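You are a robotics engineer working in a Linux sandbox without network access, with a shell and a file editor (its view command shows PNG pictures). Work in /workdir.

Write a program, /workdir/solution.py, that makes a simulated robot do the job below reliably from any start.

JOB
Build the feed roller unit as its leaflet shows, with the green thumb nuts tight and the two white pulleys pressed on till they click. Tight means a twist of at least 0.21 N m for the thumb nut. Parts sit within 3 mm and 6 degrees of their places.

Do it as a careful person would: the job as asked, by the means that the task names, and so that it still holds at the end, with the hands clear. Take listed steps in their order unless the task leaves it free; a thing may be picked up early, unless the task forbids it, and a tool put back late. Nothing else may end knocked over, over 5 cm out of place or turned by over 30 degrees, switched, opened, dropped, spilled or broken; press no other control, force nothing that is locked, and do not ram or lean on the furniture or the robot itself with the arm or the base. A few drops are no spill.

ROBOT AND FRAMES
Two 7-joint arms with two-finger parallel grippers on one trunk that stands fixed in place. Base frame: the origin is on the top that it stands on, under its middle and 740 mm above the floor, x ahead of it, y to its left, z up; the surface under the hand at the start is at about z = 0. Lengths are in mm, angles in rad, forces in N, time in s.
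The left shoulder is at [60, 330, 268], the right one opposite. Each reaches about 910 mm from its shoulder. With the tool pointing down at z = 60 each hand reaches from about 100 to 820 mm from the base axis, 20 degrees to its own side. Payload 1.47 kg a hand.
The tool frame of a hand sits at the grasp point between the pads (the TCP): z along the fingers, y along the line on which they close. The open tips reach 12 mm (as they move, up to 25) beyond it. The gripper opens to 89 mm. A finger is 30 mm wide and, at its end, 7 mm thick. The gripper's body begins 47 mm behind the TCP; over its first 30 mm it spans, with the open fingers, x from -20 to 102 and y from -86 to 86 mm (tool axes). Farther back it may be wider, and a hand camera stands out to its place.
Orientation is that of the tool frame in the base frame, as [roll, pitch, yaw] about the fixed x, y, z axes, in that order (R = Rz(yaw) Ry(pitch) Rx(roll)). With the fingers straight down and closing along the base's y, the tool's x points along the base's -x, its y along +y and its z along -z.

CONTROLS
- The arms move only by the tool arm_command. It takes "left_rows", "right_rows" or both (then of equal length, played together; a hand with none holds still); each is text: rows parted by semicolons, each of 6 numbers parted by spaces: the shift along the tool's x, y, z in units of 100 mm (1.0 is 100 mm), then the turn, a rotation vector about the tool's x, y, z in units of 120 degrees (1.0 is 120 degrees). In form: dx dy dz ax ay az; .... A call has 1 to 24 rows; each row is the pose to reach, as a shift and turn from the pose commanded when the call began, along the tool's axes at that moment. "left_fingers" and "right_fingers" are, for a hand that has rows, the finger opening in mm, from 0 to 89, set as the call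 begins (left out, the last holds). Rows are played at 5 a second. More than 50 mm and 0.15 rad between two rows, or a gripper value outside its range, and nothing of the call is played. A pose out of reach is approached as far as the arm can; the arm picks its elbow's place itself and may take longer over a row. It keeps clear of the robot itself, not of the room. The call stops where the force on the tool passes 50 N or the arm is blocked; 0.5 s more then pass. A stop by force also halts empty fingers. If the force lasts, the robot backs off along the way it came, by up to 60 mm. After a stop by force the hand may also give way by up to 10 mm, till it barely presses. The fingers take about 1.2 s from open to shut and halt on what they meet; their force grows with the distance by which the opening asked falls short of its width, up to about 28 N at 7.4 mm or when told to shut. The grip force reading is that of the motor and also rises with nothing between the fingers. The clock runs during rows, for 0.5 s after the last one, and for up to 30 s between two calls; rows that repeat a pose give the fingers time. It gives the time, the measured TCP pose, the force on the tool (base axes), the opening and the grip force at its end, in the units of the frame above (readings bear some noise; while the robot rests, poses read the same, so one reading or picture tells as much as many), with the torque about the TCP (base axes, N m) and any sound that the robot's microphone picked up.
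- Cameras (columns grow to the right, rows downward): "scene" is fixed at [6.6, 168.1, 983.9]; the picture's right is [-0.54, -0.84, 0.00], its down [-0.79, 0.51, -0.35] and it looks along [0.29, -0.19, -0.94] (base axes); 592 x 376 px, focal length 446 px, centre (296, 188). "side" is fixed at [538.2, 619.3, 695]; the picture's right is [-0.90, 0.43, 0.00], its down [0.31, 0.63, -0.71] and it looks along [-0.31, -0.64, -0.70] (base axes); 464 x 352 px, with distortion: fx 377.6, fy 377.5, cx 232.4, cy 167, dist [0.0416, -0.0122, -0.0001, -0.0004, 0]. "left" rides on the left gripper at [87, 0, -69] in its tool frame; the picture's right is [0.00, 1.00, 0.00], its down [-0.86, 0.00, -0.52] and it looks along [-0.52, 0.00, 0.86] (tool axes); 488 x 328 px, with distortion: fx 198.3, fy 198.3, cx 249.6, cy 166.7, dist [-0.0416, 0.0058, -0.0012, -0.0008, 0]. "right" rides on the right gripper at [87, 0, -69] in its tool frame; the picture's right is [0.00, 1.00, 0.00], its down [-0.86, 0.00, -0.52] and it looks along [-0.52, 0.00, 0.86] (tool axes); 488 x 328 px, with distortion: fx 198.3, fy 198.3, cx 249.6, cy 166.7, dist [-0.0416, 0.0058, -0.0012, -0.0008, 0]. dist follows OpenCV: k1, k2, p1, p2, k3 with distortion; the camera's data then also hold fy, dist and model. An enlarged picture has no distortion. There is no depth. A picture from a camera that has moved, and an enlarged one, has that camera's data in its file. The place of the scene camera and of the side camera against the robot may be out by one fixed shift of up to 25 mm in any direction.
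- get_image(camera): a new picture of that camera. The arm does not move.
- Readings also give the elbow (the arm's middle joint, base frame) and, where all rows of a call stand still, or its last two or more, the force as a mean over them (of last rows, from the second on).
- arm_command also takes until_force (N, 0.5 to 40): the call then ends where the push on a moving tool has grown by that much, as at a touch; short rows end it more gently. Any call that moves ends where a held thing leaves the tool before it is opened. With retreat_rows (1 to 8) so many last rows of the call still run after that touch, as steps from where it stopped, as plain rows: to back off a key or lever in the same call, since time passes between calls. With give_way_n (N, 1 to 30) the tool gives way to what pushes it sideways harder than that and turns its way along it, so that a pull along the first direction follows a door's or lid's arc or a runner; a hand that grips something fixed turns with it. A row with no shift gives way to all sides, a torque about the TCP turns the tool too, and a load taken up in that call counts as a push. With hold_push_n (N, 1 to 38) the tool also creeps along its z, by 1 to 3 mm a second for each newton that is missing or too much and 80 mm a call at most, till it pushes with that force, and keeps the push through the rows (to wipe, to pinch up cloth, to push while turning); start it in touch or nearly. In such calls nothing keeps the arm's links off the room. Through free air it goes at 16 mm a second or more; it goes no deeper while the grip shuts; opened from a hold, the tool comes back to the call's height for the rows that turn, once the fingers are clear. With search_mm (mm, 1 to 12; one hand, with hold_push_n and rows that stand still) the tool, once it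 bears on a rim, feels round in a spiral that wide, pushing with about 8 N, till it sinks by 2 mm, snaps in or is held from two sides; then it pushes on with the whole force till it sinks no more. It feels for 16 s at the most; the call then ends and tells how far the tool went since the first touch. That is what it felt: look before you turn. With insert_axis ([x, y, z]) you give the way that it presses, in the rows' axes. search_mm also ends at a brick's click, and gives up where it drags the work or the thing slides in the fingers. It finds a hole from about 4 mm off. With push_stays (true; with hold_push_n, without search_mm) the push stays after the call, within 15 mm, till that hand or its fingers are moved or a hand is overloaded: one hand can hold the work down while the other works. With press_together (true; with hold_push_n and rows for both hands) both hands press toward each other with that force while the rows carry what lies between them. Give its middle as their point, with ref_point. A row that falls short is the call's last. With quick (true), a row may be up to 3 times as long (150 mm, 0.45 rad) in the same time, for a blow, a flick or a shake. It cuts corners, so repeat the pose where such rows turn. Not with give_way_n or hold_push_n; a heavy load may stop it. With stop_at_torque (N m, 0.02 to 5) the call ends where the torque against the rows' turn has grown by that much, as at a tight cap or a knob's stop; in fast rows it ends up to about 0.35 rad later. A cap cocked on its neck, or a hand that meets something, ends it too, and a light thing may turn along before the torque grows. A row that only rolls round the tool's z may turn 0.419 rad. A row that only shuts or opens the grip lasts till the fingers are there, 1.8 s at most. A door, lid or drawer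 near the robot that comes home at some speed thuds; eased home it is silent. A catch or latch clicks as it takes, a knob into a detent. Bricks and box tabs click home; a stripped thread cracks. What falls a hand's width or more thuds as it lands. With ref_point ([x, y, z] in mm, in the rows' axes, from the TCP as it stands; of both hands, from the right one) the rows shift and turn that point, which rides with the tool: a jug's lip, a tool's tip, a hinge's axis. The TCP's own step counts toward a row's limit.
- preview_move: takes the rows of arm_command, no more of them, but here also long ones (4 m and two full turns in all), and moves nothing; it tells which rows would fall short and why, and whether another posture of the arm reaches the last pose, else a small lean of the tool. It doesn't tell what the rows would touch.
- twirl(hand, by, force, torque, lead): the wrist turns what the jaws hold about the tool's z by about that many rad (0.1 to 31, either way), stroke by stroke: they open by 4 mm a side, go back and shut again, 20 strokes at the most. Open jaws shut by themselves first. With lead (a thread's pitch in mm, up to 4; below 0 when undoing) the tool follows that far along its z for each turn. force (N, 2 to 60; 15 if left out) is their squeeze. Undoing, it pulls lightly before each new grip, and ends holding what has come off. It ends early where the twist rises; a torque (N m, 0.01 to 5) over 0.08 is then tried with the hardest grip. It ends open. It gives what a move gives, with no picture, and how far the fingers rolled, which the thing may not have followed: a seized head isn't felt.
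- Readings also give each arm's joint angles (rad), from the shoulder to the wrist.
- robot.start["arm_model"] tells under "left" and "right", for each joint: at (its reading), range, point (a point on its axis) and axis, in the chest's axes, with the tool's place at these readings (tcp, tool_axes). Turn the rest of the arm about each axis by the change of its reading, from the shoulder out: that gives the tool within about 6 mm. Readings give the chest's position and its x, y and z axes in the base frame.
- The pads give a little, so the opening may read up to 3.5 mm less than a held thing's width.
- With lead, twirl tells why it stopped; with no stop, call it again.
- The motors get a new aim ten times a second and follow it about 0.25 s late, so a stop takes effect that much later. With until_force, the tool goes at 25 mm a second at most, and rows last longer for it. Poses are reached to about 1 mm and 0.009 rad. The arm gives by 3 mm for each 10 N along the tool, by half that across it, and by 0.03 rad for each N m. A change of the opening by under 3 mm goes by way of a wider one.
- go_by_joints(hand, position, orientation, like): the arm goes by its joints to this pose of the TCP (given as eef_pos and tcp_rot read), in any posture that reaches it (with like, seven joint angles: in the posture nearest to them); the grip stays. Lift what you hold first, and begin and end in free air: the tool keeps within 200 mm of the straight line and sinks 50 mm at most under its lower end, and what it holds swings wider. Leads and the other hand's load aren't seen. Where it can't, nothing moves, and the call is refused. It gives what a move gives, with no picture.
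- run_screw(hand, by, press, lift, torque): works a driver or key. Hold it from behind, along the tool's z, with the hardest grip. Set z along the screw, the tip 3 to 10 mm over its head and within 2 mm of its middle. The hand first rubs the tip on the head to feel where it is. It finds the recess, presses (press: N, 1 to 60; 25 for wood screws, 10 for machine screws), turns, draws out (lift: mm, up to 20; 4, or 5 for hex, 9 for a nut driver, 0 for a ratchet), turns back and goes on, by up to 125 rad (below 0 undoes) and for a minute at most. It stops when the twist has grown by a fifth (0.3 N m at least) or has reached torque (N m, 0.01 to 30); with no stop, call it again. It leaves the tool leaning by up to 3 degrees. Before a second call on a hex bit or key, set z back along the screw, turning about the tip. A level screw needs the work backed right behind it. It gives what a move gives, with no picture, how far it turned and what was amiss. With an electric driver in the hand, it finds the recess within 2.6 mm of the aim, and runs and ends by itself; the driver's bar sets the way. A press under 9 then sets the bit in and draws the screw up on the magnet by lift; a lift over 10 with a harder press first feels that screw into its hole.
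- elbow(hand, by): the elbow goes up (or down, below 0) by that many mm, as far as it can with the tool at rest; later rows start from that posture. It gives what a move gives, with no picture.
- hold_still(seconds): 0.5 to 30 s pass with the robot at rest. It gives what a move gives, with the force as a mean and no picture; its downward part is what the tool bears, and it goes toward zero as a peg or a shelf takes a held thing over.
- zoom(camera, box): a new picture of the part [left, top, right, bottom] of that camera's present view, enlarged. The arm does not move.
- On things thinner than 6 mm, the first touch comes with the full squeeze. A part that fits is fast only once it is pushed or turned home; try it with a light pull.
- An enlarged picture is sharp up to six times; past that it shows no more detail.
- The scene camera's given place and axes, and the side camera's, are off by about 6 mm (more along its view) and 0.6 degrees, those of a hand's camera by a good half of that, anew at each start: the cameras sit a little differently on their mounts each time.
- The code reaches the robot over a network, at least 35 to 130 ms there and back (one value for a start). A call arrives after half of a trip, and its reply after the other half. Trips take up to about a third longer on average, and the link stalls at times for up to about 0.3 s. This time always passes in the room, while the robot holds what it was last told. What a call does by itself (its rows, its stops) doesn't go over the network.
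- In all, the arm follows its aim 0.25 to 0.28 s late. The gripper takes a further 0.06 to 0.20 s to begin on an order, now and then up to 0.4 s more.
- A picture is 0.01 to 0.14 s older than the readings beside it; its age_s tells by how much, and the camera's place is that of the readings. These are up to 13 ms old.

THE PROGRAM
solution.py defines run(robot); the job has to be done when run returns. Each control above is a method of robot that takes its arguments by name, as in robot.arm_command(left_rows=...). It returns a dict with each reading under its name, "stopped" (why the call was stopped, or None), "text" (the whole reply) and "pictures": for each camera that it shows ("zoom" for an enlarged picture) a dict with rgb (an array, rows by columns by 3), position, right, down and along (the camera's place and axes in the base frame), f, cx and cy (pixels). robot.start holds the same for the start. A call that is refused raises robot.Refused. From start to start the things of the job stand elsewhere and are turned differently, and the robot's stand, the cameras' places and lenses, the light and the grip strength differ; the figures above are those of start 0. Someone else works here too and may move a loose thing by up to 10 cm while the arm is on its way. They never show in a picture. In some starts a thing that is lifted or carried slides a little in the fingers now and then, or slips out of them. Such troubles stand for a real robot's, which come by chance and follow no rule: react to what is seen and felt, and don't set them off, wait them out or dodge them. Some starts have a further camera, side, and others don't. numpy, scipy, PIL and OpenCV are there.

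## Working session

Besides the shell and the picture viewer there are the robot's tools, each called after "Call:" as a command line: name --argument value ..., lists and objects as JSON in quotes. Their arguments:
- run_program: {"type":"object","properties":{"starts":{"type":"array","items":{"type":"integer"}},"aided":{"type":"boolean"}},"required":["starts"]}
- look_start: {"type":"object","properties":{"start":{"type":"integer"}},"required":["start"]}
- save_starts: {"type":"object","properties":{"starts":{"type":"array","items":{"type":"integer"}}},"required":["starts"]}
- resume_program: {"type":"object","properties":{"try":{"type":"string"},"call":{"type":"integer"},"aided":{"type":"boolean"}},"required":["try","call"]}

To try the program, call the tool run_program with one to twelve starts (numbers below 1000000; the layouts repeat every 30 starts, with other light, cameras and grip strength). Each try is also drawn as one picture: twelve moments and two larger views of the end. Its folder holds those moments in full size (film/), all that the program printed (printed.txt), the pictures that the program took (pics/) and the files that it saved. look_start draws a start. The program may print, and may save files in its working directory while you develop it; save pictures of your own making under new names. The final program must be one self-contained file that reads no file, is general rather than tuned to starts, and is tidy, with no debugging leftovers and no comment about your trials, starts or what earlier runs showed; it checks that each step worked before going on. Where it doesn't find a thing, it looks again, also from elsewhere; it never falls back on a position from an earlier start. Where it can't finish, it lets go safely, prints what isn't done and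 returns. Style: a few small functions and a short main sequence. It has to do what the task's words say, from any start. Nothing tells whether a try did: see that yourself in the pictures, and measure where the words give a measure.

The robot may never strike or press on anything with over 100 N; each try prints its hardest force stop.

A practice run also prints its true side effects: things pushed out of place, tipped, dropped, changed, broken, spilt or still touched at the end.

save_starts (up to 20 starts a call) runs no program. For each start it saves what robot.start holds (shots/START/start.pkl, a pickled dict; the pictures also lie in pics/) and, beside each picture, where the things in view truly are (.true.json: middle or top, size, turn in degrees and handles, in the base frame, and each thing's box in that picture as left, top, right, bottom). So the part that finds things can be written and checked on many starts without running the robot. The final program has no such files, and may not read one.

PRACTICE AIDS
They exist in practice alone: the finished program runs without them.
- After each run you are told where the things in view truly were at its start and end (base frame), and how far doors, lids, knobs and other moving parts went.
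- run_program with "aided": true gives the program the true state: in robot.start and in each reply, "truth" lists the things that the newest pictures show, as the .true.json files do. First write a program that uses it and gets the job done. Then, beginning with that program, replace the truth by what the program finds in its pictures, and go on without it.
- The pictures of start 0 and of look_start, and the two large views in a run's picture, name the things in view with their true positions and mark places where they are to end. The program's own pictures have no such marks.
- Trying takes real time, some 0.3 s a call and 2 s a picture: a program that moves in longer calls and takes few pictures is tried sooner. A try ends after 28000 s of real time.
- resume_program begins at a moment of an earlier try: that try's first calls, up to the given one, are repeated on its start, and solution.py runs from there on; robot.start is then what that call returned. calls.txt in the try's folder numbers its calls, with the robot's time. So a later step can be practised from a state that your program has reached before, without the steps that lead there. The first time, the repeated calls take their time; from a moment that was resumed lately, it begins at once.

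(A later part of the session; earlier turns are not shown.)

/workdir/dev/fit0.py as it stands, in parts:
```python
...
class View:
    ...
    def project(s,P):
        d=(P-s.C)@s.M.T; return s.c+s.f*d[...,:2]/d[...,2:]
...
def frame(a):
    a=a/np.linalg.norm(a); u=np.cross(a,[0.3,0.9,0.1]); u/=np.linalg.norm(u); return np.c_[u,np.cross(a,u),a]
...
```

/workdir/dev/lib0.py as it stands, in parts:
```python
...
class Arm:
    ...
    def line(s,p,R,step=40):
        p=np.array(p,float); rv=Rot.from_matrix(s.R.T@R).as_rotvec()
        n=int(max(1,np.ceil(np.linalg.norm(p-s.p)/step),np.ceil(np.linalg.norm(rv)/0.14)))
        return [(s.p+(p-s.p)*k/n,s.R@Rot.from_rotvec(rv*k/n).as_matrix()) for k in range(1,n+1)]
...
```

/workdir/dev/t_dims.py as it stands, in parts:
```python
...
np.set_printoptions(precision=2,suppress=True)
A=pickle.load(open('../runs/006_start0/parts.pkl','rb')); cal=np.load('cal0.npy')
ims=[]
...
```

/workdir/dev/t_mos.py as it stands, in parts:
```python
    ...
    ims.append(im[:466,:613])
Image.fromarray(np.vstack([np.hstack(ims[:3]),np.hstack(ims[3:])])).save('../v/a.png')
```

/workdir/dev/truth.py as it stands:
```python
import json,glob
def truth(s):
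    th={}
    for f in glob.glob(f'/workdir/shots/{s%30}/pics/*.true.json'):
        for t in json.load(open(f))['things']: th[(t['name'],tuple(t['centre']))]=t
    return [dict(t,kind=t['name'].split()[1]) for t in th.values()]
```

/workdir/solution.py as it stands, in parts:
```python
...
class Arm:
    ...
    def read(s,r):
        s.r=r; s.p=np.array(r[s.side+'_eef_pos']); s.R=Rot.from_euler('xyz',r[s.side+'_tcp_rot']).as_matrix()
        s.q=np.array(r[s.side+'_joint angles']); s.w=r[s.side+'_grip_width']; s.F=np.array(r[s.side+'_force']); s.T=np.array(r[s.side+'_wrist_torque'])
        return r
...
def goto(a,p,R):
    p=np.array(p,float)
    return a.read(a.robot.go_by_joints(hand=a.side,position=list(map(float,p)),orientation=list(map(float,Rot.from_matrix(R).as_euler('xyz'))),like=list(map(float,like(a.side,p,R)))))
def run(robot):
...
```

Call:
run_program --starts '[0]'

```text
start 0: the program ran to its end; ended at 27 s after 25 calls; force stops 0; side effects: none; picture: runs/009_start0/film.png
truly, at the start (base frame, mm): bronze bush middle [297.0, 302.0, 17.0], turned -136.0 degrees; roller shaft middle [362.0, 215.0, 75.0], turned 97.0 degrees; feed roller middle [90.0, -76.0, 11.0], turned 118.0 degrees; feed roller middle [425.0, 296.0, 11.0], turned -56.0 degrees; short sleeve middle [169.0, 11.0, 15.0], turned -66.0 degrees; long pillar middle [349.0, 326.0, 52.0], turned 97.0 degrees; bronze bush middle [499.0, 297.0, 9.0], turned 177.0 degrees; bronze bush middle [446.0, -189.0, 9.0], turned -150.0 degrees; roller shaft middle [382.0, -132.0, 75.0], turned 90.0 degrees; feed roller middle [119.0, -155.0, 11.0], turned 10.0 degrees; feed roller middle [368.0, -182.0, 19.0], turned -15.0 degrees; short sleeve middle [337.0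, -1.0, 15.0], turned -16.0 degrees; long pillar middle [382.0, -244.0, 52.0], turned 90.0 degrees; bronze bush middle [61.0, -157.0, 9.0], turned -7.0 degrees; top plate middle [417.0, 1.0, 5.0], turned -75.0 degrees; thumb nut middle [142.0, 60.0, 8.0], turned -105.0 degrees
truly, at the end (base frame, mm): bronze bush middle [297.0, 302.0, 17.0], turned -136.0 degrees; roller shaft middle [362.0, 215.0, 75.0], turned 97.0 degrees; feed roller middle [90.0, -76.0, 11.0], turned 118.0 degrees; feed roller middle [425.0, 296.0, 11.0], turned -56.0 degrees; short sleeve middle [169.0, 11.0, 15.0], turned -66.0 degrees; long pillar middle [349.0, 326.0, 52.0], turned 97.0 degrees; bronze bush middle [499.0, 297.0, 9.0], turned 177.0 degrees; bronze bush middle [446.0, -189.0, 9.0], turned -150.0 degrees; roller shaft middle [382.0, -132.0, 75.0], turned 90.0 degrees; feed roller middle [119.0, -155.0, 11.0], turned 10.0 degrees; feed roller middle [368.0, -182.0, 19.0], turned -15.0 degrees; short sleeve middle [337.0, -1.0, 15.0], turned -16.0 degrees; long pillar middle [382.0, -244.0, 52.0], turned 90.0 degrees; bronze bush middle [61.0, -157.0, 9.0], turned -7.0 degrees; top plate middle [417.0, 1.0, 5.0], turned -75.0 degrees; thumb nut middle [142.0, 60.0, 8.0], turned -105.0 degrees
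```

```bash
cd /workdir/dev; cat > t_g.py <<'EOF'
from fit0 import *
from PIL import Image
pics=pickle.load(open('../runs/009_start0/g.pkl','rb')); cal=np.load('cal0.npy'); ims=[]
for k,p in enumerate(pics):
    v=View(p,cal)
    if 'o' in p:
        if k in(2,4,6): 
            if k!=6: continue
        o,R,w=p['o']; s=.33 if k%2 else .8
        a,b=np.meshgrid(np.arange(-200,200)*s,np.arange(-250,250)*s); zc=-25 if k%2 else -130
        ax=R[:,1] if k>=6 else R[:,0]
        ax=R[:,0] if abs(R[0,0])>.5 else R[:,1]
        G=o+a[...,None]*ax+(b[...,None]+zc)*R[:,2]; lab=lambda i,j:(i*s,j*s+zc); step=20 if k%2 else 50
        gx=[(t,200+t/s) for t in np.arange(-200,201,step)]; gy=[(t,250+(t-zc)/s) for t in np.arange(-400,101,step)]
    else:
        o=np.array([0,0,0.]) if k<10 else np.array([60,-330,0.]); d=v.C-o; ax=np.array([-d[1],d[0],0]); ax/=np.linalg.norm(ax); print(ax)
        a,b=np.meshgrid(np.arange(-200,200),380-np.arange(500)); G=o+a[...,None]*ax+b[...,None]*np.array([0,0,1.])
        gx=[(t,200+t) for t in np.arange(-200,201,50)]; gy=[(t,380-t) for t in np.arange(0,400,50)]
    u=v.project(G).astype(np.float32); im=cv2.remap(v.rgb,u[...,0],u[...,1],1); im=(255*(im/255)**.6).astype(np.uint8)
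    for t,x in gx: cv2.line(im,(int(x),0),(int(x),500),(255,0,0),1); cv2.putText(im,str(t),(int(x)+2,12),0,.35,(255,0,0))
    for t,y in gy: cv2.line(im,(0,int(y)),(400,int(y)),(255,0,0),1); cv2.putText(im,str(t),(2,int(y)-2),0,.35,(255,0,0))
    ims.append(im)
ims=[ims[i] for i in (0,1,3,4,5,6,7,8)]
Image.fromarray(np.vstack([np.hstack(ims[:4]),np.hstack(ims[4:8])])).save('../v/a.png')
EOF
python3 t_g.py
```

```text
[-0.18529816  0.98268235  0.        ]
[-0.2974761   0.95472927  0.        ]
[-0.78673989  0.61728465  0.        ]
```

View /workdir/v/a.png

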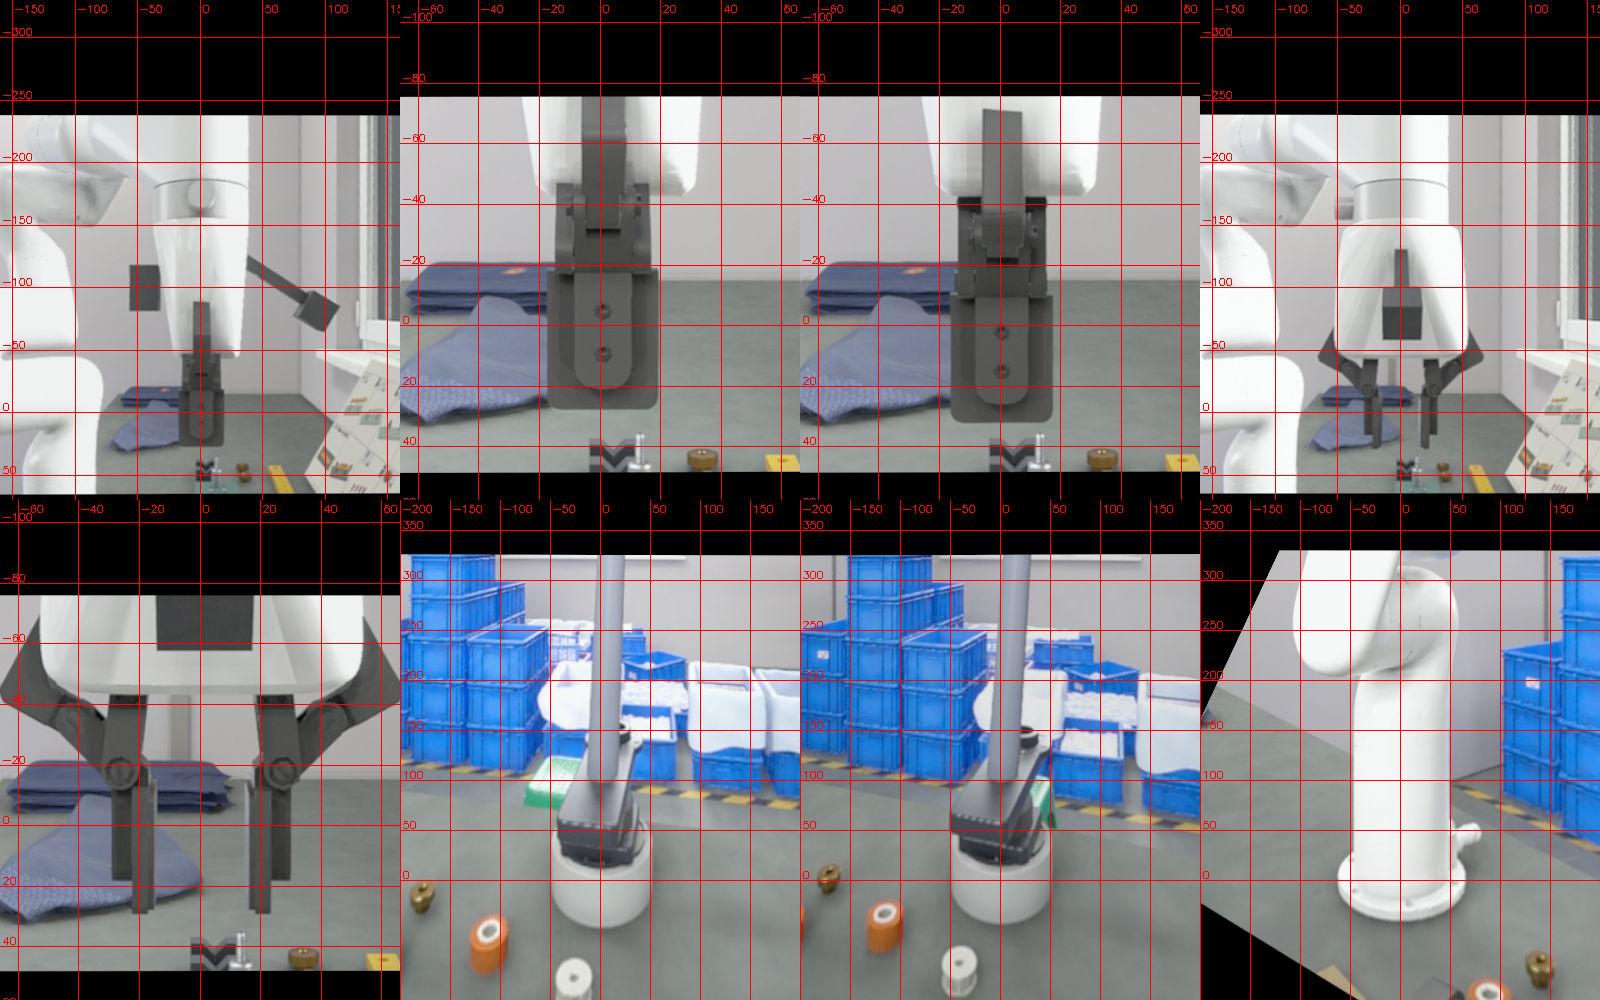

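```bash
cd /workdir
mkdir -p src; cat > src/10_head.py <<'EOF'
"""Builds the feed roller unit.

Both hand cameras are calibrated on the base plate and survey the bench. Each
part is then measured from close by, stood upright if need be, carried over,
measured again in the fingers, fitted by touch and checked where it sits.
Lengths are in mm, angles in rad, forces in N.
"""
from collections import namedtuple
from itertools import product

import cv2
import numpy as np
from scipy import ndimage
from scipy.optimize import least_squares
from scipy.spatial.transform import Rotation

X, Y, Z = np.eye(3)
DEG = np.pi / 180


# ---------------------------------------------------------------- geometry

class Pose(namedtuple("Pose", "p R")):
    """A place and a rotation matrix; a @ b is the pose b, given in a's frame."""

    def __matmul__(self, other):
        return Pose(self.p + self.R @ other.p, self.R @ other.R)

    def inverse(self):
        return Pose(-self.R.T @ self.p, self.R.T)

    def moved(self, shift):
        return Pose(self.p + shift, self.R)

    def carry(self, points):
        return self.p + points @ self.R.T

    @property
    def axis(self):
        return self.R[:, 2]


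def unit(v):
    return v / (np.linalg.norm(v, axis=-1, keepdims=True) + 1e-12)


def spin(vector):
    return cv2.Rodrigues(np.asarray(vector, float))[0]


def turn_between(start, end):
    """The rotation vector, in base axes, that takes one orientation to another."""
    return Rotation.from_matrix(end @ start.T).as_rotvec()


def heading(angle):
    return np.array([np.cos(angle), np.sin(angle), 0.0])


def bearing(v):
    return np.arctan2(v[1], v[0])


def wrap(angle):
    return (angle + np.pi) % (2 * np.pi) - np.pi


def tilt_of(axis):
    return np.arccos(np.clip(axis[2], -1, 1))


def leaning(azimuth, tilt):
    """The orientation whose z leans by tilt toward azimuth."""
    return spin(Z * azimuth) @ spin(Y * tilt)


def pointing_down(yaw, pitch=0.0):
    """The tool's orientation with its camera side toward yaw, raised by pitch."""
    return leaning(yaw, -pitch) @ np.diag([1.0, -1.0, -1.0])


def spread(reach, step):
    return np.arange(-(reach // step), reach // step + 1) * step


def grid(*ranges):
    return np.stack(np.meshgrid(*ranges, indexing="ij"), -1).reshape(-1, len(ranges))


def circle(radius, centre, count):
    """Points of a level circle, each followed by its tangent."""
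    angle = (np.arange(count) + 0.5) * 2 * np.pi / count
    c, s, zero = np.cos(angle), np.sin(angle), np.zeros(count)
    return np.c_[centre + radius * np.c_[c, s, zero], -s, c, zero]


def segment(start, end, count):
    """Points of a straight edge, each followed by its tangent."""
    start, end = np.asarray(start, float), np.asarray(end, float)
    share = (np.arange(count)[:, None] + 0.5) / count
    return np.c_[start + share * (end - start), np.tile(unit(end - start), (count, 1))]


EOF
cat > src/20_parts.py <<'EOF'
# ------------------------------------------------------------------- parts

class Round:
    """A turned part: cylinders (radius, length) from foot to top, about its middle."""

    def __init__(self, name, steps, bore=0.0, hub=0.0, chamfer=0.7, reversible=False):
        self.name, self.bore, self.reversible = name, bore, reversible
        self.length = sum(length for _, length in steps)
        self.radius = max(radius for radius, _ in steps)
        levels = np.cumsum([0] + [length for _, length in steps]) - self.length / 2
        self.steps = np.c_[[radius for radius, _ in steps], levels[:-1], levels[1:]]
        rims = [(r, z, inward) for r, low, high in self.steps for z, inward in ((low, chamfer), (high, -chamfer))]
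        rims += [(r, side * self.length / 2, -side * inward) for r, inward in ((bore, chamfer), (hub, 0)) if r
                 for side in (-1, 1)]
        self.rims = np.vstack([np.c_[circle(r, Z * z, count), np.full(count, inward)]
                               for r, z, inward in rims for count in [int(14 + 1.6 * r)]])
        _, low, high = self.steps[self.steps[:, 0].argmax()]
        self.skin = circle(0.82 * self.radius, Z * (low + 2 * high) / 3, 24)[:, :3]

    def outline(self, eye):
        """The rims and flanks seen from eye, as points and tangents in the part's frame."""
        edges = [self.rims]
        for (radius, low, high), side in product(self.steps, (-1, 1)):
            foot = radius * heading(bearing(eye) + side * np.arccos(radius / max(np.hypot(*eye[:2]), radius)))
            count = min(int((high - low) * np.hypot(*unit(eye)[:2]) / 2.2), 16)
            edges.append(np.c_[segment(foot + Z * low, foot + Z * high, count), np.zeros(count)])
        edges = np.vstack(edges)
        edges = edges[~self.hides(edges[:, :3], eye)]
        return edges[:, :3] + edges[:, 6:] * Z, edges[:, 3:6]

    def hides(self, points, eye):
        ray, hidden = eye - points, np.zeros(len(points), bool)
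        nearest = -(points[:, :2] * ray[:, :2]).sum(1) / (ray[:, :2] ** 2).sum(1)
        for radius, low, high in self.steps:
            first, last = np.sort((np.array([low + 0.1, high - 0.1]) - points[:, 2:]) / (ray[:, 2:] + 1e-9)).clip(0, 1).T
            passing = points[:, :2] + nearest.clip(first, last)[:, None] * ray[:, :2]
            hidden |= (last > first) & (np.hypot(*passing.T) < radius - 0.1)
        return hidden

    def depth(self, R):
        """How far the part reaches below its middle when turned by R."""
        rise = R[2, 2]
        return (self.steps[:, :1] * np.sqrt(max(1 - rise ** 2, 0)) - self.steps[:, 1:] * rise).max()


class Plate:
    """A flat bar with holes (place along x, radius), about its middle."""

    def __init__(self, name, size, holes):
        self.name, self.size, self.length = name, np.array(size, float), size[2]
        corners = self.size / 2 * np.array([(-1, -1, 1), (1, -1, 1), (1, 1, 1), (-1, 1, 1)])
        self.edges = np.vstack([segment(corners[k - 1], corners[k], 16 + 14 * (k % 2)) for k in range(4)]
                               + [circle(r, X * x + Z * (size[2] / 2 - 0.7), 20) for x, r in holes])

    def outline(self, eye):
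        return self.edges[:, :3], self.edges[:, 3:]

    def depth(self, R):
        return np.abs(R[2]) @ self.size / 2


SHAFT_X, STUD_X = 17.0, 66.0
BASE = Plate("base plate", (180, 80, 15), [(-SHAFT_X, 7.15), (SHAFT_X, 7.15)])
TOP = Plate("top plate", (164, 40, 10), [(-STUD_X, 4.4), (-SHAFT_X, 7.15), (SHAFT_X, 7.15), (STUD_X, 4.4)])
BUSH = Round("bronze bush", [(7, 9.5), (11, 9)], bore=4.15)
SHAFT = Round("roller shaft", [(4, 18), (5, 76), (4, 22), (3, 14)], chamfer=0.5)
ROLLER = Round("feed roller", [(15, 22)], bore=5.2, hub=9.5, chamfer=1.0, reversible=True)
SLEEVE = Round("short sleeve", [(9, 30)], bore=5.2, reversible=True)
PILLAR = Round("long pillar", [(8, 88)], bore=4.3, reversible=True)
NUT = Round("thumb nut", [(8, 6), (14.8, 10)], bore=4.1, chamfer=0.6)
PULLEY = Round("pulley", [(13, 14)], bore=3.0, chamfer=0.2, reversible=True)
SMALL_PARTS = (BUSH, ROLLER, SLEEVE, NUT, PULLEY)
PAD_TOP = 8.0


EOF
cat > src/30_vision.py <<'EOF'
# ------------------------------------------------------------------ vision

def edge_tensor(image):
    """The colour gradient's products xx, xy and yy at each pixel."""
    image = cv2.GaussianBlur(image, (0, 0), 0.7)
    gx, gy = (cv2.Sobel(image, cv2.CV_32F, *order) / 8 for order in ((1, 0), (0, 1)))
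    return np.dstack([(gx * gx).sum(2), (gx * gy).sum(2), (gy * gy).sum(2)])


def ridges(tensor):
    """Edges as complex numbers: near 1 on any clear edge, at twice its normal's angle."""
    xx, xy, yy = np.moveaxis(tensor, 2, 0)
    field = (xx - yy + 2j * xy) / (cv2.dilate(xx + yy, np.ones((3, 3))) + 0.05)
    field[[0, -1]] = field[:, [0, -1]] = 0
    return field


class View:
    """An enlarged picture with its camera's place and the edges that it shows."""

    def __init__(self, picture, error, distance):
        self.rgb, self.f = picture["rgb"], picture["f"]
        self.centre = np.array([picture["cx"], picture["cy"]]) - 0.5
        axes = np.array([picture[name] for name in ("right", "down", "along")]).T
        self.told = Pose(np.array(picture["position"]), axes)
        self.correct(error)
        image = np.sqrt(self.rgb.astype(np.float32))
        self.tensor = edge_tensor(image)
        self.scale = min(1.0, distance / self.f / 0.7)
        self.field = ridges(edge_tensor(cv2.resize(image, None, fx=self.scale, fy=self.scale,
                                                   interpolation=cv2.INTER_AREA)))

    def correct(self, error):
        self.eye, self.axes = self.told @ Pose(error[:3], spin(error[3:]))

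    def project(self, points):
        local = (points - self.eye) @ self.axes
        return self.centre + self.f * local[..., :2] / local[..., 2:]

    def on_plane(self, pixels, height):
        pixels = np.asarray(pixels, float)
        rays = np.insert((pixels - self.centre) / self.f, 2, 1.0, axis=-1) @ self.axes.T
        return self.eye + rays * (height - self.eye[2]) / rays[..., 2:]

    def shows(self, points, margin=2):
        pixels = self.project(points)
        return ((pixels > margin) & (pixels < np.array(self.rgb.shape[1::-1]) - 1 - margin)).all(-1)

    def sample(self, image, points):
        pixels = self.project(points).astype(np.float32)
        return cv2.remap(image, pixels[..., 0], pixels[..., 1], cv2.INTER_CUBIC)

    def trace(self, shape, pose):
        """A shape's visible edge points, the way across each in space, and its normal in the picture."""
        points, tangents = shape.outline(pose.R.T @ (self.eye - pose.p))
        points, tangents = pose.carry(points), tangents @ pose.R.T
        along = unit(self.project(points + 0.1 * tangents) - self.project(points))
        return points, unit(np.cross(points - self.eye, tangents)), along[:, 1] - 1j * along[:, 0]

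    def agreement(self, shape, pose, shifts):
        """For each shift of the shape, how much of its outline lies on edges (0 to 1)."""
        points, _, normal = self.trace(shape, pose)
        pixels = self.project(points) + (self.project(pose.p + shifts) - self.project(pose.p))[:, None]
        u, v = np.moveaxis(((pixels + 0.5) * self.scale).astype(int), 2, 0)
        rows, columns = self.field.shape
        return (self.field[v.clip(0, rows - 1), u.clip(0, columns - 1)] @ normal.conj() ** 2).real / len(points)

    def nearest_edges(self, shape, pose, reach):
        """Outline points, the way across each, how far along it the picture's edge lies, and a weight."""
        points, across, normal = self.trace(shape, pose)
        offsets = np.linspace(-reach, reach, 25)
        tensor = self.sample(self.tensor, points[:, None] + offsets[:, None] * across[:, None])
        weights = np.c_[normal.real ** 2, 2 * normal.real * normal.imag, normal.imag ** 2]
        strength = np.sqrt(np.einsum("pok,pk->po", tensor, weights).clip(0))
        peaks = np.zeros_like(strength)
        peaks[:, 1:-1] = strength[:, 1:-1] * (strength[:, 1:-1] >= np.maximum(strength[:, :-2], strength[:, 2:]))
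        best = (np.sqrt(peaks) * np.exp(-(offsets / reach) ** 2)).argmax(1)
        weight = np.minimum(peaks[np.arange(len(points)), best] / 0.25, 1) * self.shows(points)
        return points, across, offsets[best], weight

    def colour(self, shape, pose):
        """The median colour of a part's surface."""
        return np.median(self.sample(self.rgb, pose.carry(shape.skin)[None])[0], axis=0) + 1.0


Fit = namedtuple("Fit", "shape pose score")


def scan(views, shape, poses, shifts):
    """Each pose at its best shift, the best first."""
    fits = []
    for pose in poses:
        scores = np.mean([view.agreement(shape, pose, shifts) for view in views], axis=0)
        fits.append(Fit(shape, pose.moved(shifts[scores.argmax()]), scores.max()))
    return sorted(fits, key=lambda fit: -fit.score)


def refine(views, shape, pose, give, axes=np.eye(3), reaches=(2.0, 1.5, 1.0, 0.8, 0.6, 0.6)):
    """Draws the outline onto the edges; give is how far it may shift along and turn about the axes."""
    freedom, total = np.kron(np.eye(2), axes) * give, np.zeros(6)
    for reach in reaches:
        found = [view.nearest_edges(shape, pose, reach) for view in views]
        points, across, offset, weight = (np.concatenate(column) for column in zip(*found))
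        slope, step = np.c_[across, np.cross(points - pose.p, across)] @ freedom, np.zeros(6)
        for _ in range(4):
            weighted = slope.T * weight / (1 + ((offset - slope @ step) / (0.35 * reach)) ** 2)
            step = np.linalg.solve(weighted @ slope + np.eye(6), weighted @ offset - total)
        total, twist = total + step, freedom @ step
        pose = Pose(pose.p + twist[:3], spin(twist[3:]) @ pose.R)
    return Fit(shape, pose, np.mean(weight * np.exp(-((offset - slope @ step) / 0.35) ** 2)))


def busy_spots(view):
    """Pixels around which edges run in all directions, as they do at a small part."""
    size = cv2.GaussianBlur(np.abs(view.field), (0, 0), 7)
    one_way = np.hypot(*(cv2.GaussianBlur(part, (0, 0), 7) for part in (view.field.real, view.field.imag)))
    busy = size - one_way
    rows, columns = np.nonzero((busy == cv2.dilate(busy, np.ones((13, 13)))) & (busy > 0.035))
    return (np.c_[columns, rows] + 0.5) / view.scale - 0.5


def resting(shape, place, support, tilts, turns):
    """Poses of a part on a support at that height, at each tilt and so many azimuths."""
    poses = []
    for tilt in tilts:
        half = shape.reversible and tilt == 90
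        for k in range(1 if tilt % 180 == 0 else turns // 2 if half else turns):
            R = leaning(2 * np.pi * k / turns, tilt * DEG)
            poses.append(Pose(np.array([place[0], place[1], support + shape.depth(R)]), R))
    return poses


EOF
cat > dev/t_hint.py <<'EOF'
import sys,glob,re,pickle,time
exec(''.join(open(f).read() for f in sorted(glob.glob('/workdir/src/[123]*.py'))))
from truth import *
K={'bush':BUSH,'roller':ROLLER,'sleeve':SLEEVE,'nut':NUT,'pillar':PILLAR,'shaft':SHAFT}
rec=[]; t0=time.time(); nsp=[]
for f in sorted(glob.glob('../runs/00[78]_*/survey.pkl')):
    s=int(re.search(r'start(\d+)',f)[1]); pics=pickle.load(open(f,'rb')); V=[View(p,np.zeros(6),500) for p in pics]
    side=[p['p'][1]>0 for p in pics]
    wb={}
    for sd in(True,False):
        px=np.vstack([v.rgb[::8,::8].reshape(-1,3) for v,q in zip(V,side) if q==sd])+1.
        wb[sd]=np.median(px/px[:,1:2],axis=0)
    for v,sd in zip(V,side):
        sp=busy_spots(v); nsp.append(len(sp))
        for t in truth(s):
            if t['kind'] not in K: continue
            sh=K[t['kind']]; c=np.array(t['centre']); top=c+(Z*(sh.length/2-8) if sh.length>50 else 0)
            if not (v.shows(c,20) and v.shows(top,20)): continue
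            d=np.linalg.norm(v.on_plane(sp,top[2])[:,:2]-c[:2],axis=1).min() if len(sp) else 99
            sh_=grid(spread(11,1.),spread(11,1.),[0.])
            fit=scan([v],sh,resting(sh,c,8 if sh.length>50 else 3,(0,90) if sh.length<50 else (0,),24),sh_)[0]
            col=v.colour(sh,fit.pose)/wb[sd]
            ring=np.median(v.sample(v.rgb,(fit.pose.p+circle(24,0*Z,24)[:,:3])[None])[0],axis=0)/wb[sd]
            rec.append((t['kind'],s,t['tilt'],tilt_of(fit.pose.axis)/DEG,d,fit.score,np.linalg.norm(fit.pose.p[:2]-c[:2]),np.log(col[0]/col[1]),np.log(col[1]/col[2]),np.log(col.mean()/ring.mean()),tuple(c)))
print(time.time()-t0,np.mean(nsp))
np.set_printoptions(precision=2,suppress=True,linewidth=200)
for k in K:
    a=np.array([r[4:10] for r in rec if r[0]==k]); print(k,len(a),'d score err rg gb bright'); print(np.percentile(a,[0,5,50,95,100],axis=0).T)
best={}
for r in rec: best.setdefault((r[0],r[1],r[2],r[10]),[]).append((round(float(r[5]),2),int(r[4]),int(r[3])))
for k,v in best.items():
    if max([x[0] for x in v if x[1]<12]+[0])<.5 or k[2]: print(k[:3],v)
EOF
cd dev; python3 t_hint.py
```

```text
27.200945615768433 107.91851851851852
bush 83 d score err rg gb bright
[[ 1.73  3.04  8.11 16.56 22.28]
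 [ 0.24  0.28  0.58  0.69  0.71]
 [ 2.    2.3   5.1   8.95 12.08]
 [-0.07  0.01  0.3   0.35  0.4 ]
 [-0.08  0.09  0.58  0.68  0.91]
 [-0.76 -0.7  -0.27  0.31  0.88]]
roller 81 d score err rg gb bright
[[ 0.68  1.36  6.81 11.18 13.11]
 [ 0.38  0.5   0.74  0.8   0.83]
 [ 1.    1.41  5.    9.22 11.  ]
 [-0.01  0.09  0.46  0.78  0.82]
 [ 0.12  0.14  0.46  0.93  1.18]
 [-0.07 -0.02  0.24  0.38  0.43]]
sleeve 39 d score err rg gb bright
[[ 0.74  2.2   9.09 15.72 18.85]
 [ 0.37  0.51  0.66  0.74  0.77]
 [ 0.    2.24  4.47  7.66  9.43]
 [-0.03 -0.    0.02  0.09  0.11]
 [-0.13 -0.09 -0.04  0.01  0.01]
 [-1.24 -1.1  -0.81 -0.45 -0.39]]
nut 20 d score err rg gb bright
[[ 1.92  2.88  6.3  17.01 19.33]
 [ 0.36  0.46  0.74  0.8   0.81]
 [ 1.41  1.97  5.19  8.11  8.94]
 [-1.1  -1.08 -0.99 -0.63 -0.43]
 [ 0.23  0.4   0.69  0.83  0.84]
 [-0.51 -0.51  0.08  0.16  0.21]]
pillar 35 d score err rg gb bright
[[ 1.94  2.6   6.43 15.91 17.89]
 [ 0.38  0.42  0.57  0.68  0.7 ]
 [ 2.    2.17  5.    7.28 10.05]
 [ 0.01  0.02  0.07  0.12  0.13]
 [-0.09 -0.07  0.03  0.13  0.16]
 [-0.27 -0.25 -0.02  0.38  0.41]]
shaft 28 d score err rg gb bright
[[ 2.09  3.15  7.95 22.84 24.29]
 [ 0.16  0.18  0.24  0.31  0.34]
 [ 1.    1.41  5.83 10.31 12.81]
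 [ 0.09  0.1   0.15  0.2   0.23]
 [ 0.    0.08  0.2   0.31  0.34]
 [-0.44 -0.3  -0.07  0.11  0.27]]
('nut', 3, 90) [(0.47, 19, 90), (0.36, 10, 90), (0.46, 10, 90)]
('shaft', 3, 0) [(0.24, 13, 0), (0.2, 15, 0)]
('roller', 3, 90) [(0.43, 11, 90), (0.41, 8, 90), (0.38, 7, 90), (0.46, 10, 90)]
('bush', 3, 0) [(0.49, 10, 0), (0.56, 19, 0)]
('bush', 3, 90) [(0.33, 11, 90), (0.28, 4, 90), (0.24, 1, 90)]
('shaft', 3, 0) [(0.3, 4, 0), (0.24, 20, 0)]
('sleeve', 3, 0) [(0.6, 14, 0)]
('pillar', 13, 0) [(0.47, 15, 0), (0.48, 8, 0)]
('shaft', 13, 0) [(0.19, 14, 0)]
('bush', 13, 0) [(0.55, 13, 0), (0.51, 15, 0)]
('shaft', 13, 0) [(0.26, 3, 0)]
('bush', 13, 90) [(0.28, 6, 90), (0.32, 7, 0)]
('shaft', 21, 0) [(0.24, 13, 0)]
('bush', 21, 65) [(0.31, 7, 0), (0.31, 6, 0)]
('shaft', 21, 0) [(0.26, 9, 0), (0.23, 6, 0)]
('shaft', 23, 0) [(0.16, 10, 0)]
('bush', 23, 0) [(0.68, 16, 0), (0.5, 22, 0)]
('shaft', 23, 0) [(0.25, 22, 0), (0.24, 7, 0)]
('roller', 23, 0) [(0.74, 13, 0)]
('shaft', 24, 0) [(0.26, 7, 0), (0.24, 2, 0)]
('nut', 24, 0) [(0.79, 16, 0), (0.76, 12, 0)]
('shaft', 24, 0) [(0.22, 8, 0), (0.21, 8, 0), (0.3, 4, 0)]
('roller', 24, 28) [(0.52, 6, 0), (0.5, 7, 0), (0.55, 10, 0)]
('shaft', 27, 0) [(0.22, 6, 0), (0.17, 10, 0)]
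('pillar', 27, 0) [(0.4, 7, 0), (0.43, 12, 0)]
('shaft', 27, 0) [(0.27, 5, 0)]
('shaft', 7, 0) [(0.3, 3, 0), (0.24, 24, 0)]
('shaft', 7, 0) [(0.2, 7, 0)]
('shaft', 8, 0) [(0.2, 9, 0)]
('sleeve', 8, 90) [(0.37, 18, 90), (0.52, 8, 90)]
('bush', 8, 90) [(0.3, 5, 0), (0.26, 5, 90), (0.24, 13, 0)]
('shaft', 8, 0) [(0.32, 7, 0)]
('shaft', 9, 0) [(0.29, 22, 0), (0.21, 7, 0)]
('bush', 9, 66) [(0.38, 4, 0), (0.36, 4, 0), (0.32, 8, 0)]
('shaft', 9, 0) [(0.34, 3, 0)]
```

```bash
cd /workdir && ls && ls src dev runs
```

```text
dev
mont.py
pics
runs
shots
solution.py
src
start0
v
dev:
cal0.npy
fit0.py
lib0.py
t_cal.py
t_crops.py
t_dims.py
t_g.py
t_hint.py
t_mos.py
truth.py

runs:
003_start0
004_start0
005_start0
006_start0
007_start3
008_start13
008_start21
008_start23
008_start24
008_start27
008_start7
008_start8
008_start9
009_start0

src:
10_head.py
20_parts.py
30_vision.py
```

```bash
cd /workdir && cat src/10_head.py src/20_parts.py
```

```text
"""Builds the feed roller unit.

Both hand cameras are calibrated on the base plate and survey the bench. Each
part is then measured from close by, stood upright if need be, carried over,
measured again in the fingers, fitted by touch and checked where it sits.
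Lengths are in mm, angles in rad, forces in N.
"""
from collections import namedtuple
from itertools import product

import cv2
import numpy as np
from scipy import ndimage
from scipy.optimize import least_squares
from scipy.spatial.transform import Rotation

X, Y, Z = np.eye(3)
DEG = np.pi / 180


# ---------------------------------------------------------------- geometry

class Pose(namedtuple("Pose", "p R")):
    """A place and a rotation matrix; a @ b is the pose b, given in a's frame."""

    def __matmul__(self, other):
        return Pose(self.p + self.R @ other.p, self.R @ other.R)

    def inverse(self):
        return Pose(-self.R.T @ self.p, self.R.T)

    def moved(self, shift):
        return Pose(self.p + shift, self.R)

    def carry(self, points):
        return self.p + points @ self.R.T

    @property
    def axis(self):
        return self.R[:, 2]


def unit(v):
    return v / (np.linalg.norm(v, axis=-1, keepdims=True) + 1e-12)


def spin(vector):
    return cv2.Rodrigues(np.asarray(vector, float))[0]


def turn_between(start, end):
    """The rotation vector, in base axes, that takes one orientation to another."""
    return Rotation.from_matrix(end @ start.T).as_rotvec()


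def heading(angle):
    return np.array([np.cos(angle), np.sin(angle), 0.0])


def bearing(v):
    return np.arctan2(v[1], v[0])


def wrap(angle):
    return (angle + np.pi) % (2 * np.pi) - np.pi


def tilt_of(axis):
    return np.arccos(np.clip(axis[2], -1, 1))


def leaning(azimuth, tilt):
    """The orientation whose z leans by tilt toward azimuth."""
    return spin(Z * azimuth) @ spin(Y * tilt)


def pointing_down(yaw, pitch=0.0):
    """The tool's orientation with its camera side toward yaw, raised by pitch."""
    return leaning(yaw, -pitch) @ np.diag([1.0, -1.0, -1.0])


def spread(reach, step):
    return np.arange(-(reach // step), reach // step + 1) * step


def grid(*ranges):
    return np.stack(np.meshgrid(*ranges, indexing="ij"), -1).reshape(-1, len(ranges))


def circle(radius, centre, count):
    """Points of a level circle, each followed by its tangent."""
    angle = (np.arange(count) + 0.5) * 2 * np.pi / count
    c, s, zero = np.cos(angle), np.sin(angle), np.zeros(count)
    return np.c_[centre + radius * np.c_[c, s, zero], -s, c, zero]


def segment(start, end, count):
    """Points of a straight edge, each followed by its tangent."""
    start, end = np.asarray(start, float), np.asarray(end, float)
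    share = (np.arange(count)[:, None] + 0.5) / count
    return np.c_[start + share * (end - start), np.tile(unit(end - start), (count, 1))]


# ------------------------------------------------------------------- parts

class Round:
    """A turned part: cylinders (radius, length) from foot to top, about its middle."""

    def __init__(self, name, steps, bore=0.0, hub=0.0, chamfer=0.7, reversible=False):
        self.name, self.bore, self.reversible = name, bore, reversible
        self.length = sum(length for _, length in steps)
        self.radius = max(radius for radius, _ in steps)
        levels = np.cumsum([0] + [length for _, length in steps]) - self.length / 2
        self.steps = np.c_[[radius for radius, _ in steps], levels[:-1], levels[1:]]
        rims = [(r, z, inward) for r, low, high in self.steps for z, inward in ((low, chamfer), (high, -chamfer))]
        rims += [(r, side * self.length / 2, -side * inward) for r, inward in ((bore, chamfer), (hub, 0)) if r
                 for side in (-1, 1)]
        self.rims = np.vstack([np.c_[circle(r, Z * z, count), np.full(count, inward)]
                               for r, z, inward in rims for count in [int(14 + 1.6 * r)]])
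        _, low, high = self.steps[self.steps[:, 0].argmax()]
        self.skin = circle(0.82 * self.radius, Z * (low + 2 * high) / 3, 24)[:, :3]

    def outline(self, eye):
        """The rims and flanks seen from eye, as points and tangents in the part's frame."""
        edges = [self.rims]
        for (radius, low, high), side in product(self.steps, (-1, 1)):
            foot = radius * heading(bearing(eye) + side * np.arccos(radius / max(np.hypot(*eye[:2]), radius)))
            count = min(int((high - low) * np.hypot(*unit(eye)[:2]) / 2.2), 16)
            edges.append(np.c_[segment(foot + Z * low, foot + Z * high, count), np.zeros(count)])
        edges = np.vstack(edges)
        edges = edges[~self.hides(edges[:, :3], eye)]
        return edges[:, :3] + edges[:, 6:] * Z, edges[:, 3:6]

    def hides(self, points, eye):
        ray, hidden = eye - points, np.zeros(len(points), bool)
        nearest = -(points[:, :2] * ray[:, :2]).sum(1) / (ray[:, :2] ** 2).sum(1)
        for radius, low, high in self.steps:
            first, last = np.sort((np.array([low + 0.1, high - 0.1]) - points[:, 2:]) / (ray[:, 2:] + 1e-9)).clip(0, 1).T
            passing = points[:, :2] + nearest.clip(first, last)[:, None] * ray[:, :2]
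            hidden |= (last > first) & (np.hypot(*passing.T) < radius - 0.1)
        return hidden

    def depth(self, R):
        """How far the part reaches below its middle when turned by R."""
        rise = R[2, 2]
        return (self.steps[:, :1] * np.sqrt(max(1 - rise ** 2, 0)) - self.steps[:, 1:] * rise).max()


class Plate:
    """A flat bar with holes (place along x, radius), about its middle."""

    def __init__(self, name, size, holes):
        self.name, self.size, self.length = name, np.array(size, float), size[2]
        corners = self.size / 2 * np.array([(-1, -1, 1), (1, -1, 1), (1, 1, 1), (-1, 1, 1)])
        self.edges = np.vstack([segment(corners[k - 1], corners[k], 16 + 14 * (k % 2)) for k in range(4)]
                               + [circle(r, X * x + Z * (size[2] / 2 - 0.7), 20) for x, r in holes])

    def outline(self, eye):
        return self.edges[:, :3], self.edges[:, 3:]

    def depth(self, R):
        return np.abs(R[2]) @ self.size / 2


SHAFT_X, STUD_X = 17.0, 66.0
BASE = Plate("base plate", (180, 80, 15), [(-SHAFT_X, 7.15), (SHAFT_X, 7.15)])
TOP = Plate("top plate", (164, 40, 10), [(-STUD_X, 4.4), (-SHAFT_X, 7.15), (SHAFT_X, 7.15), (STUD_X, 4.4)])
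BUSH = Round("bronze bush", [(7, 9.5), (11, 9)], bore=4.15)
SHAFT = Round("roller shaft", [(4, 18), (5, 76), (4, 22), (3, 14)], chamfer=0.5)
ROLLER = Round("feed roller", [(15, 22)], bore=5.2, hub=9.5, chamfer=1.0, reversible=True)
SLEEVE = Round("short sleeve", [(9, 30)], bore=5.2, reversible=True)
PILLAR = Round("long pillar", [(8, 88)], bore=4.3, reversible=True)
NUT = Round("thumb nut", [(8, 6), (14.8, 10)], bore=4.1, chamfer=0.6)
PULLEY = Round("pulley", [(13, 14)], bore=3.0, chamfer=0.2, reversible=True)
SMALL_PARTS = (BUSH, ROLLER, SLEEVE, NUT, PULLEY)
PAD_TOP = 8.0
```

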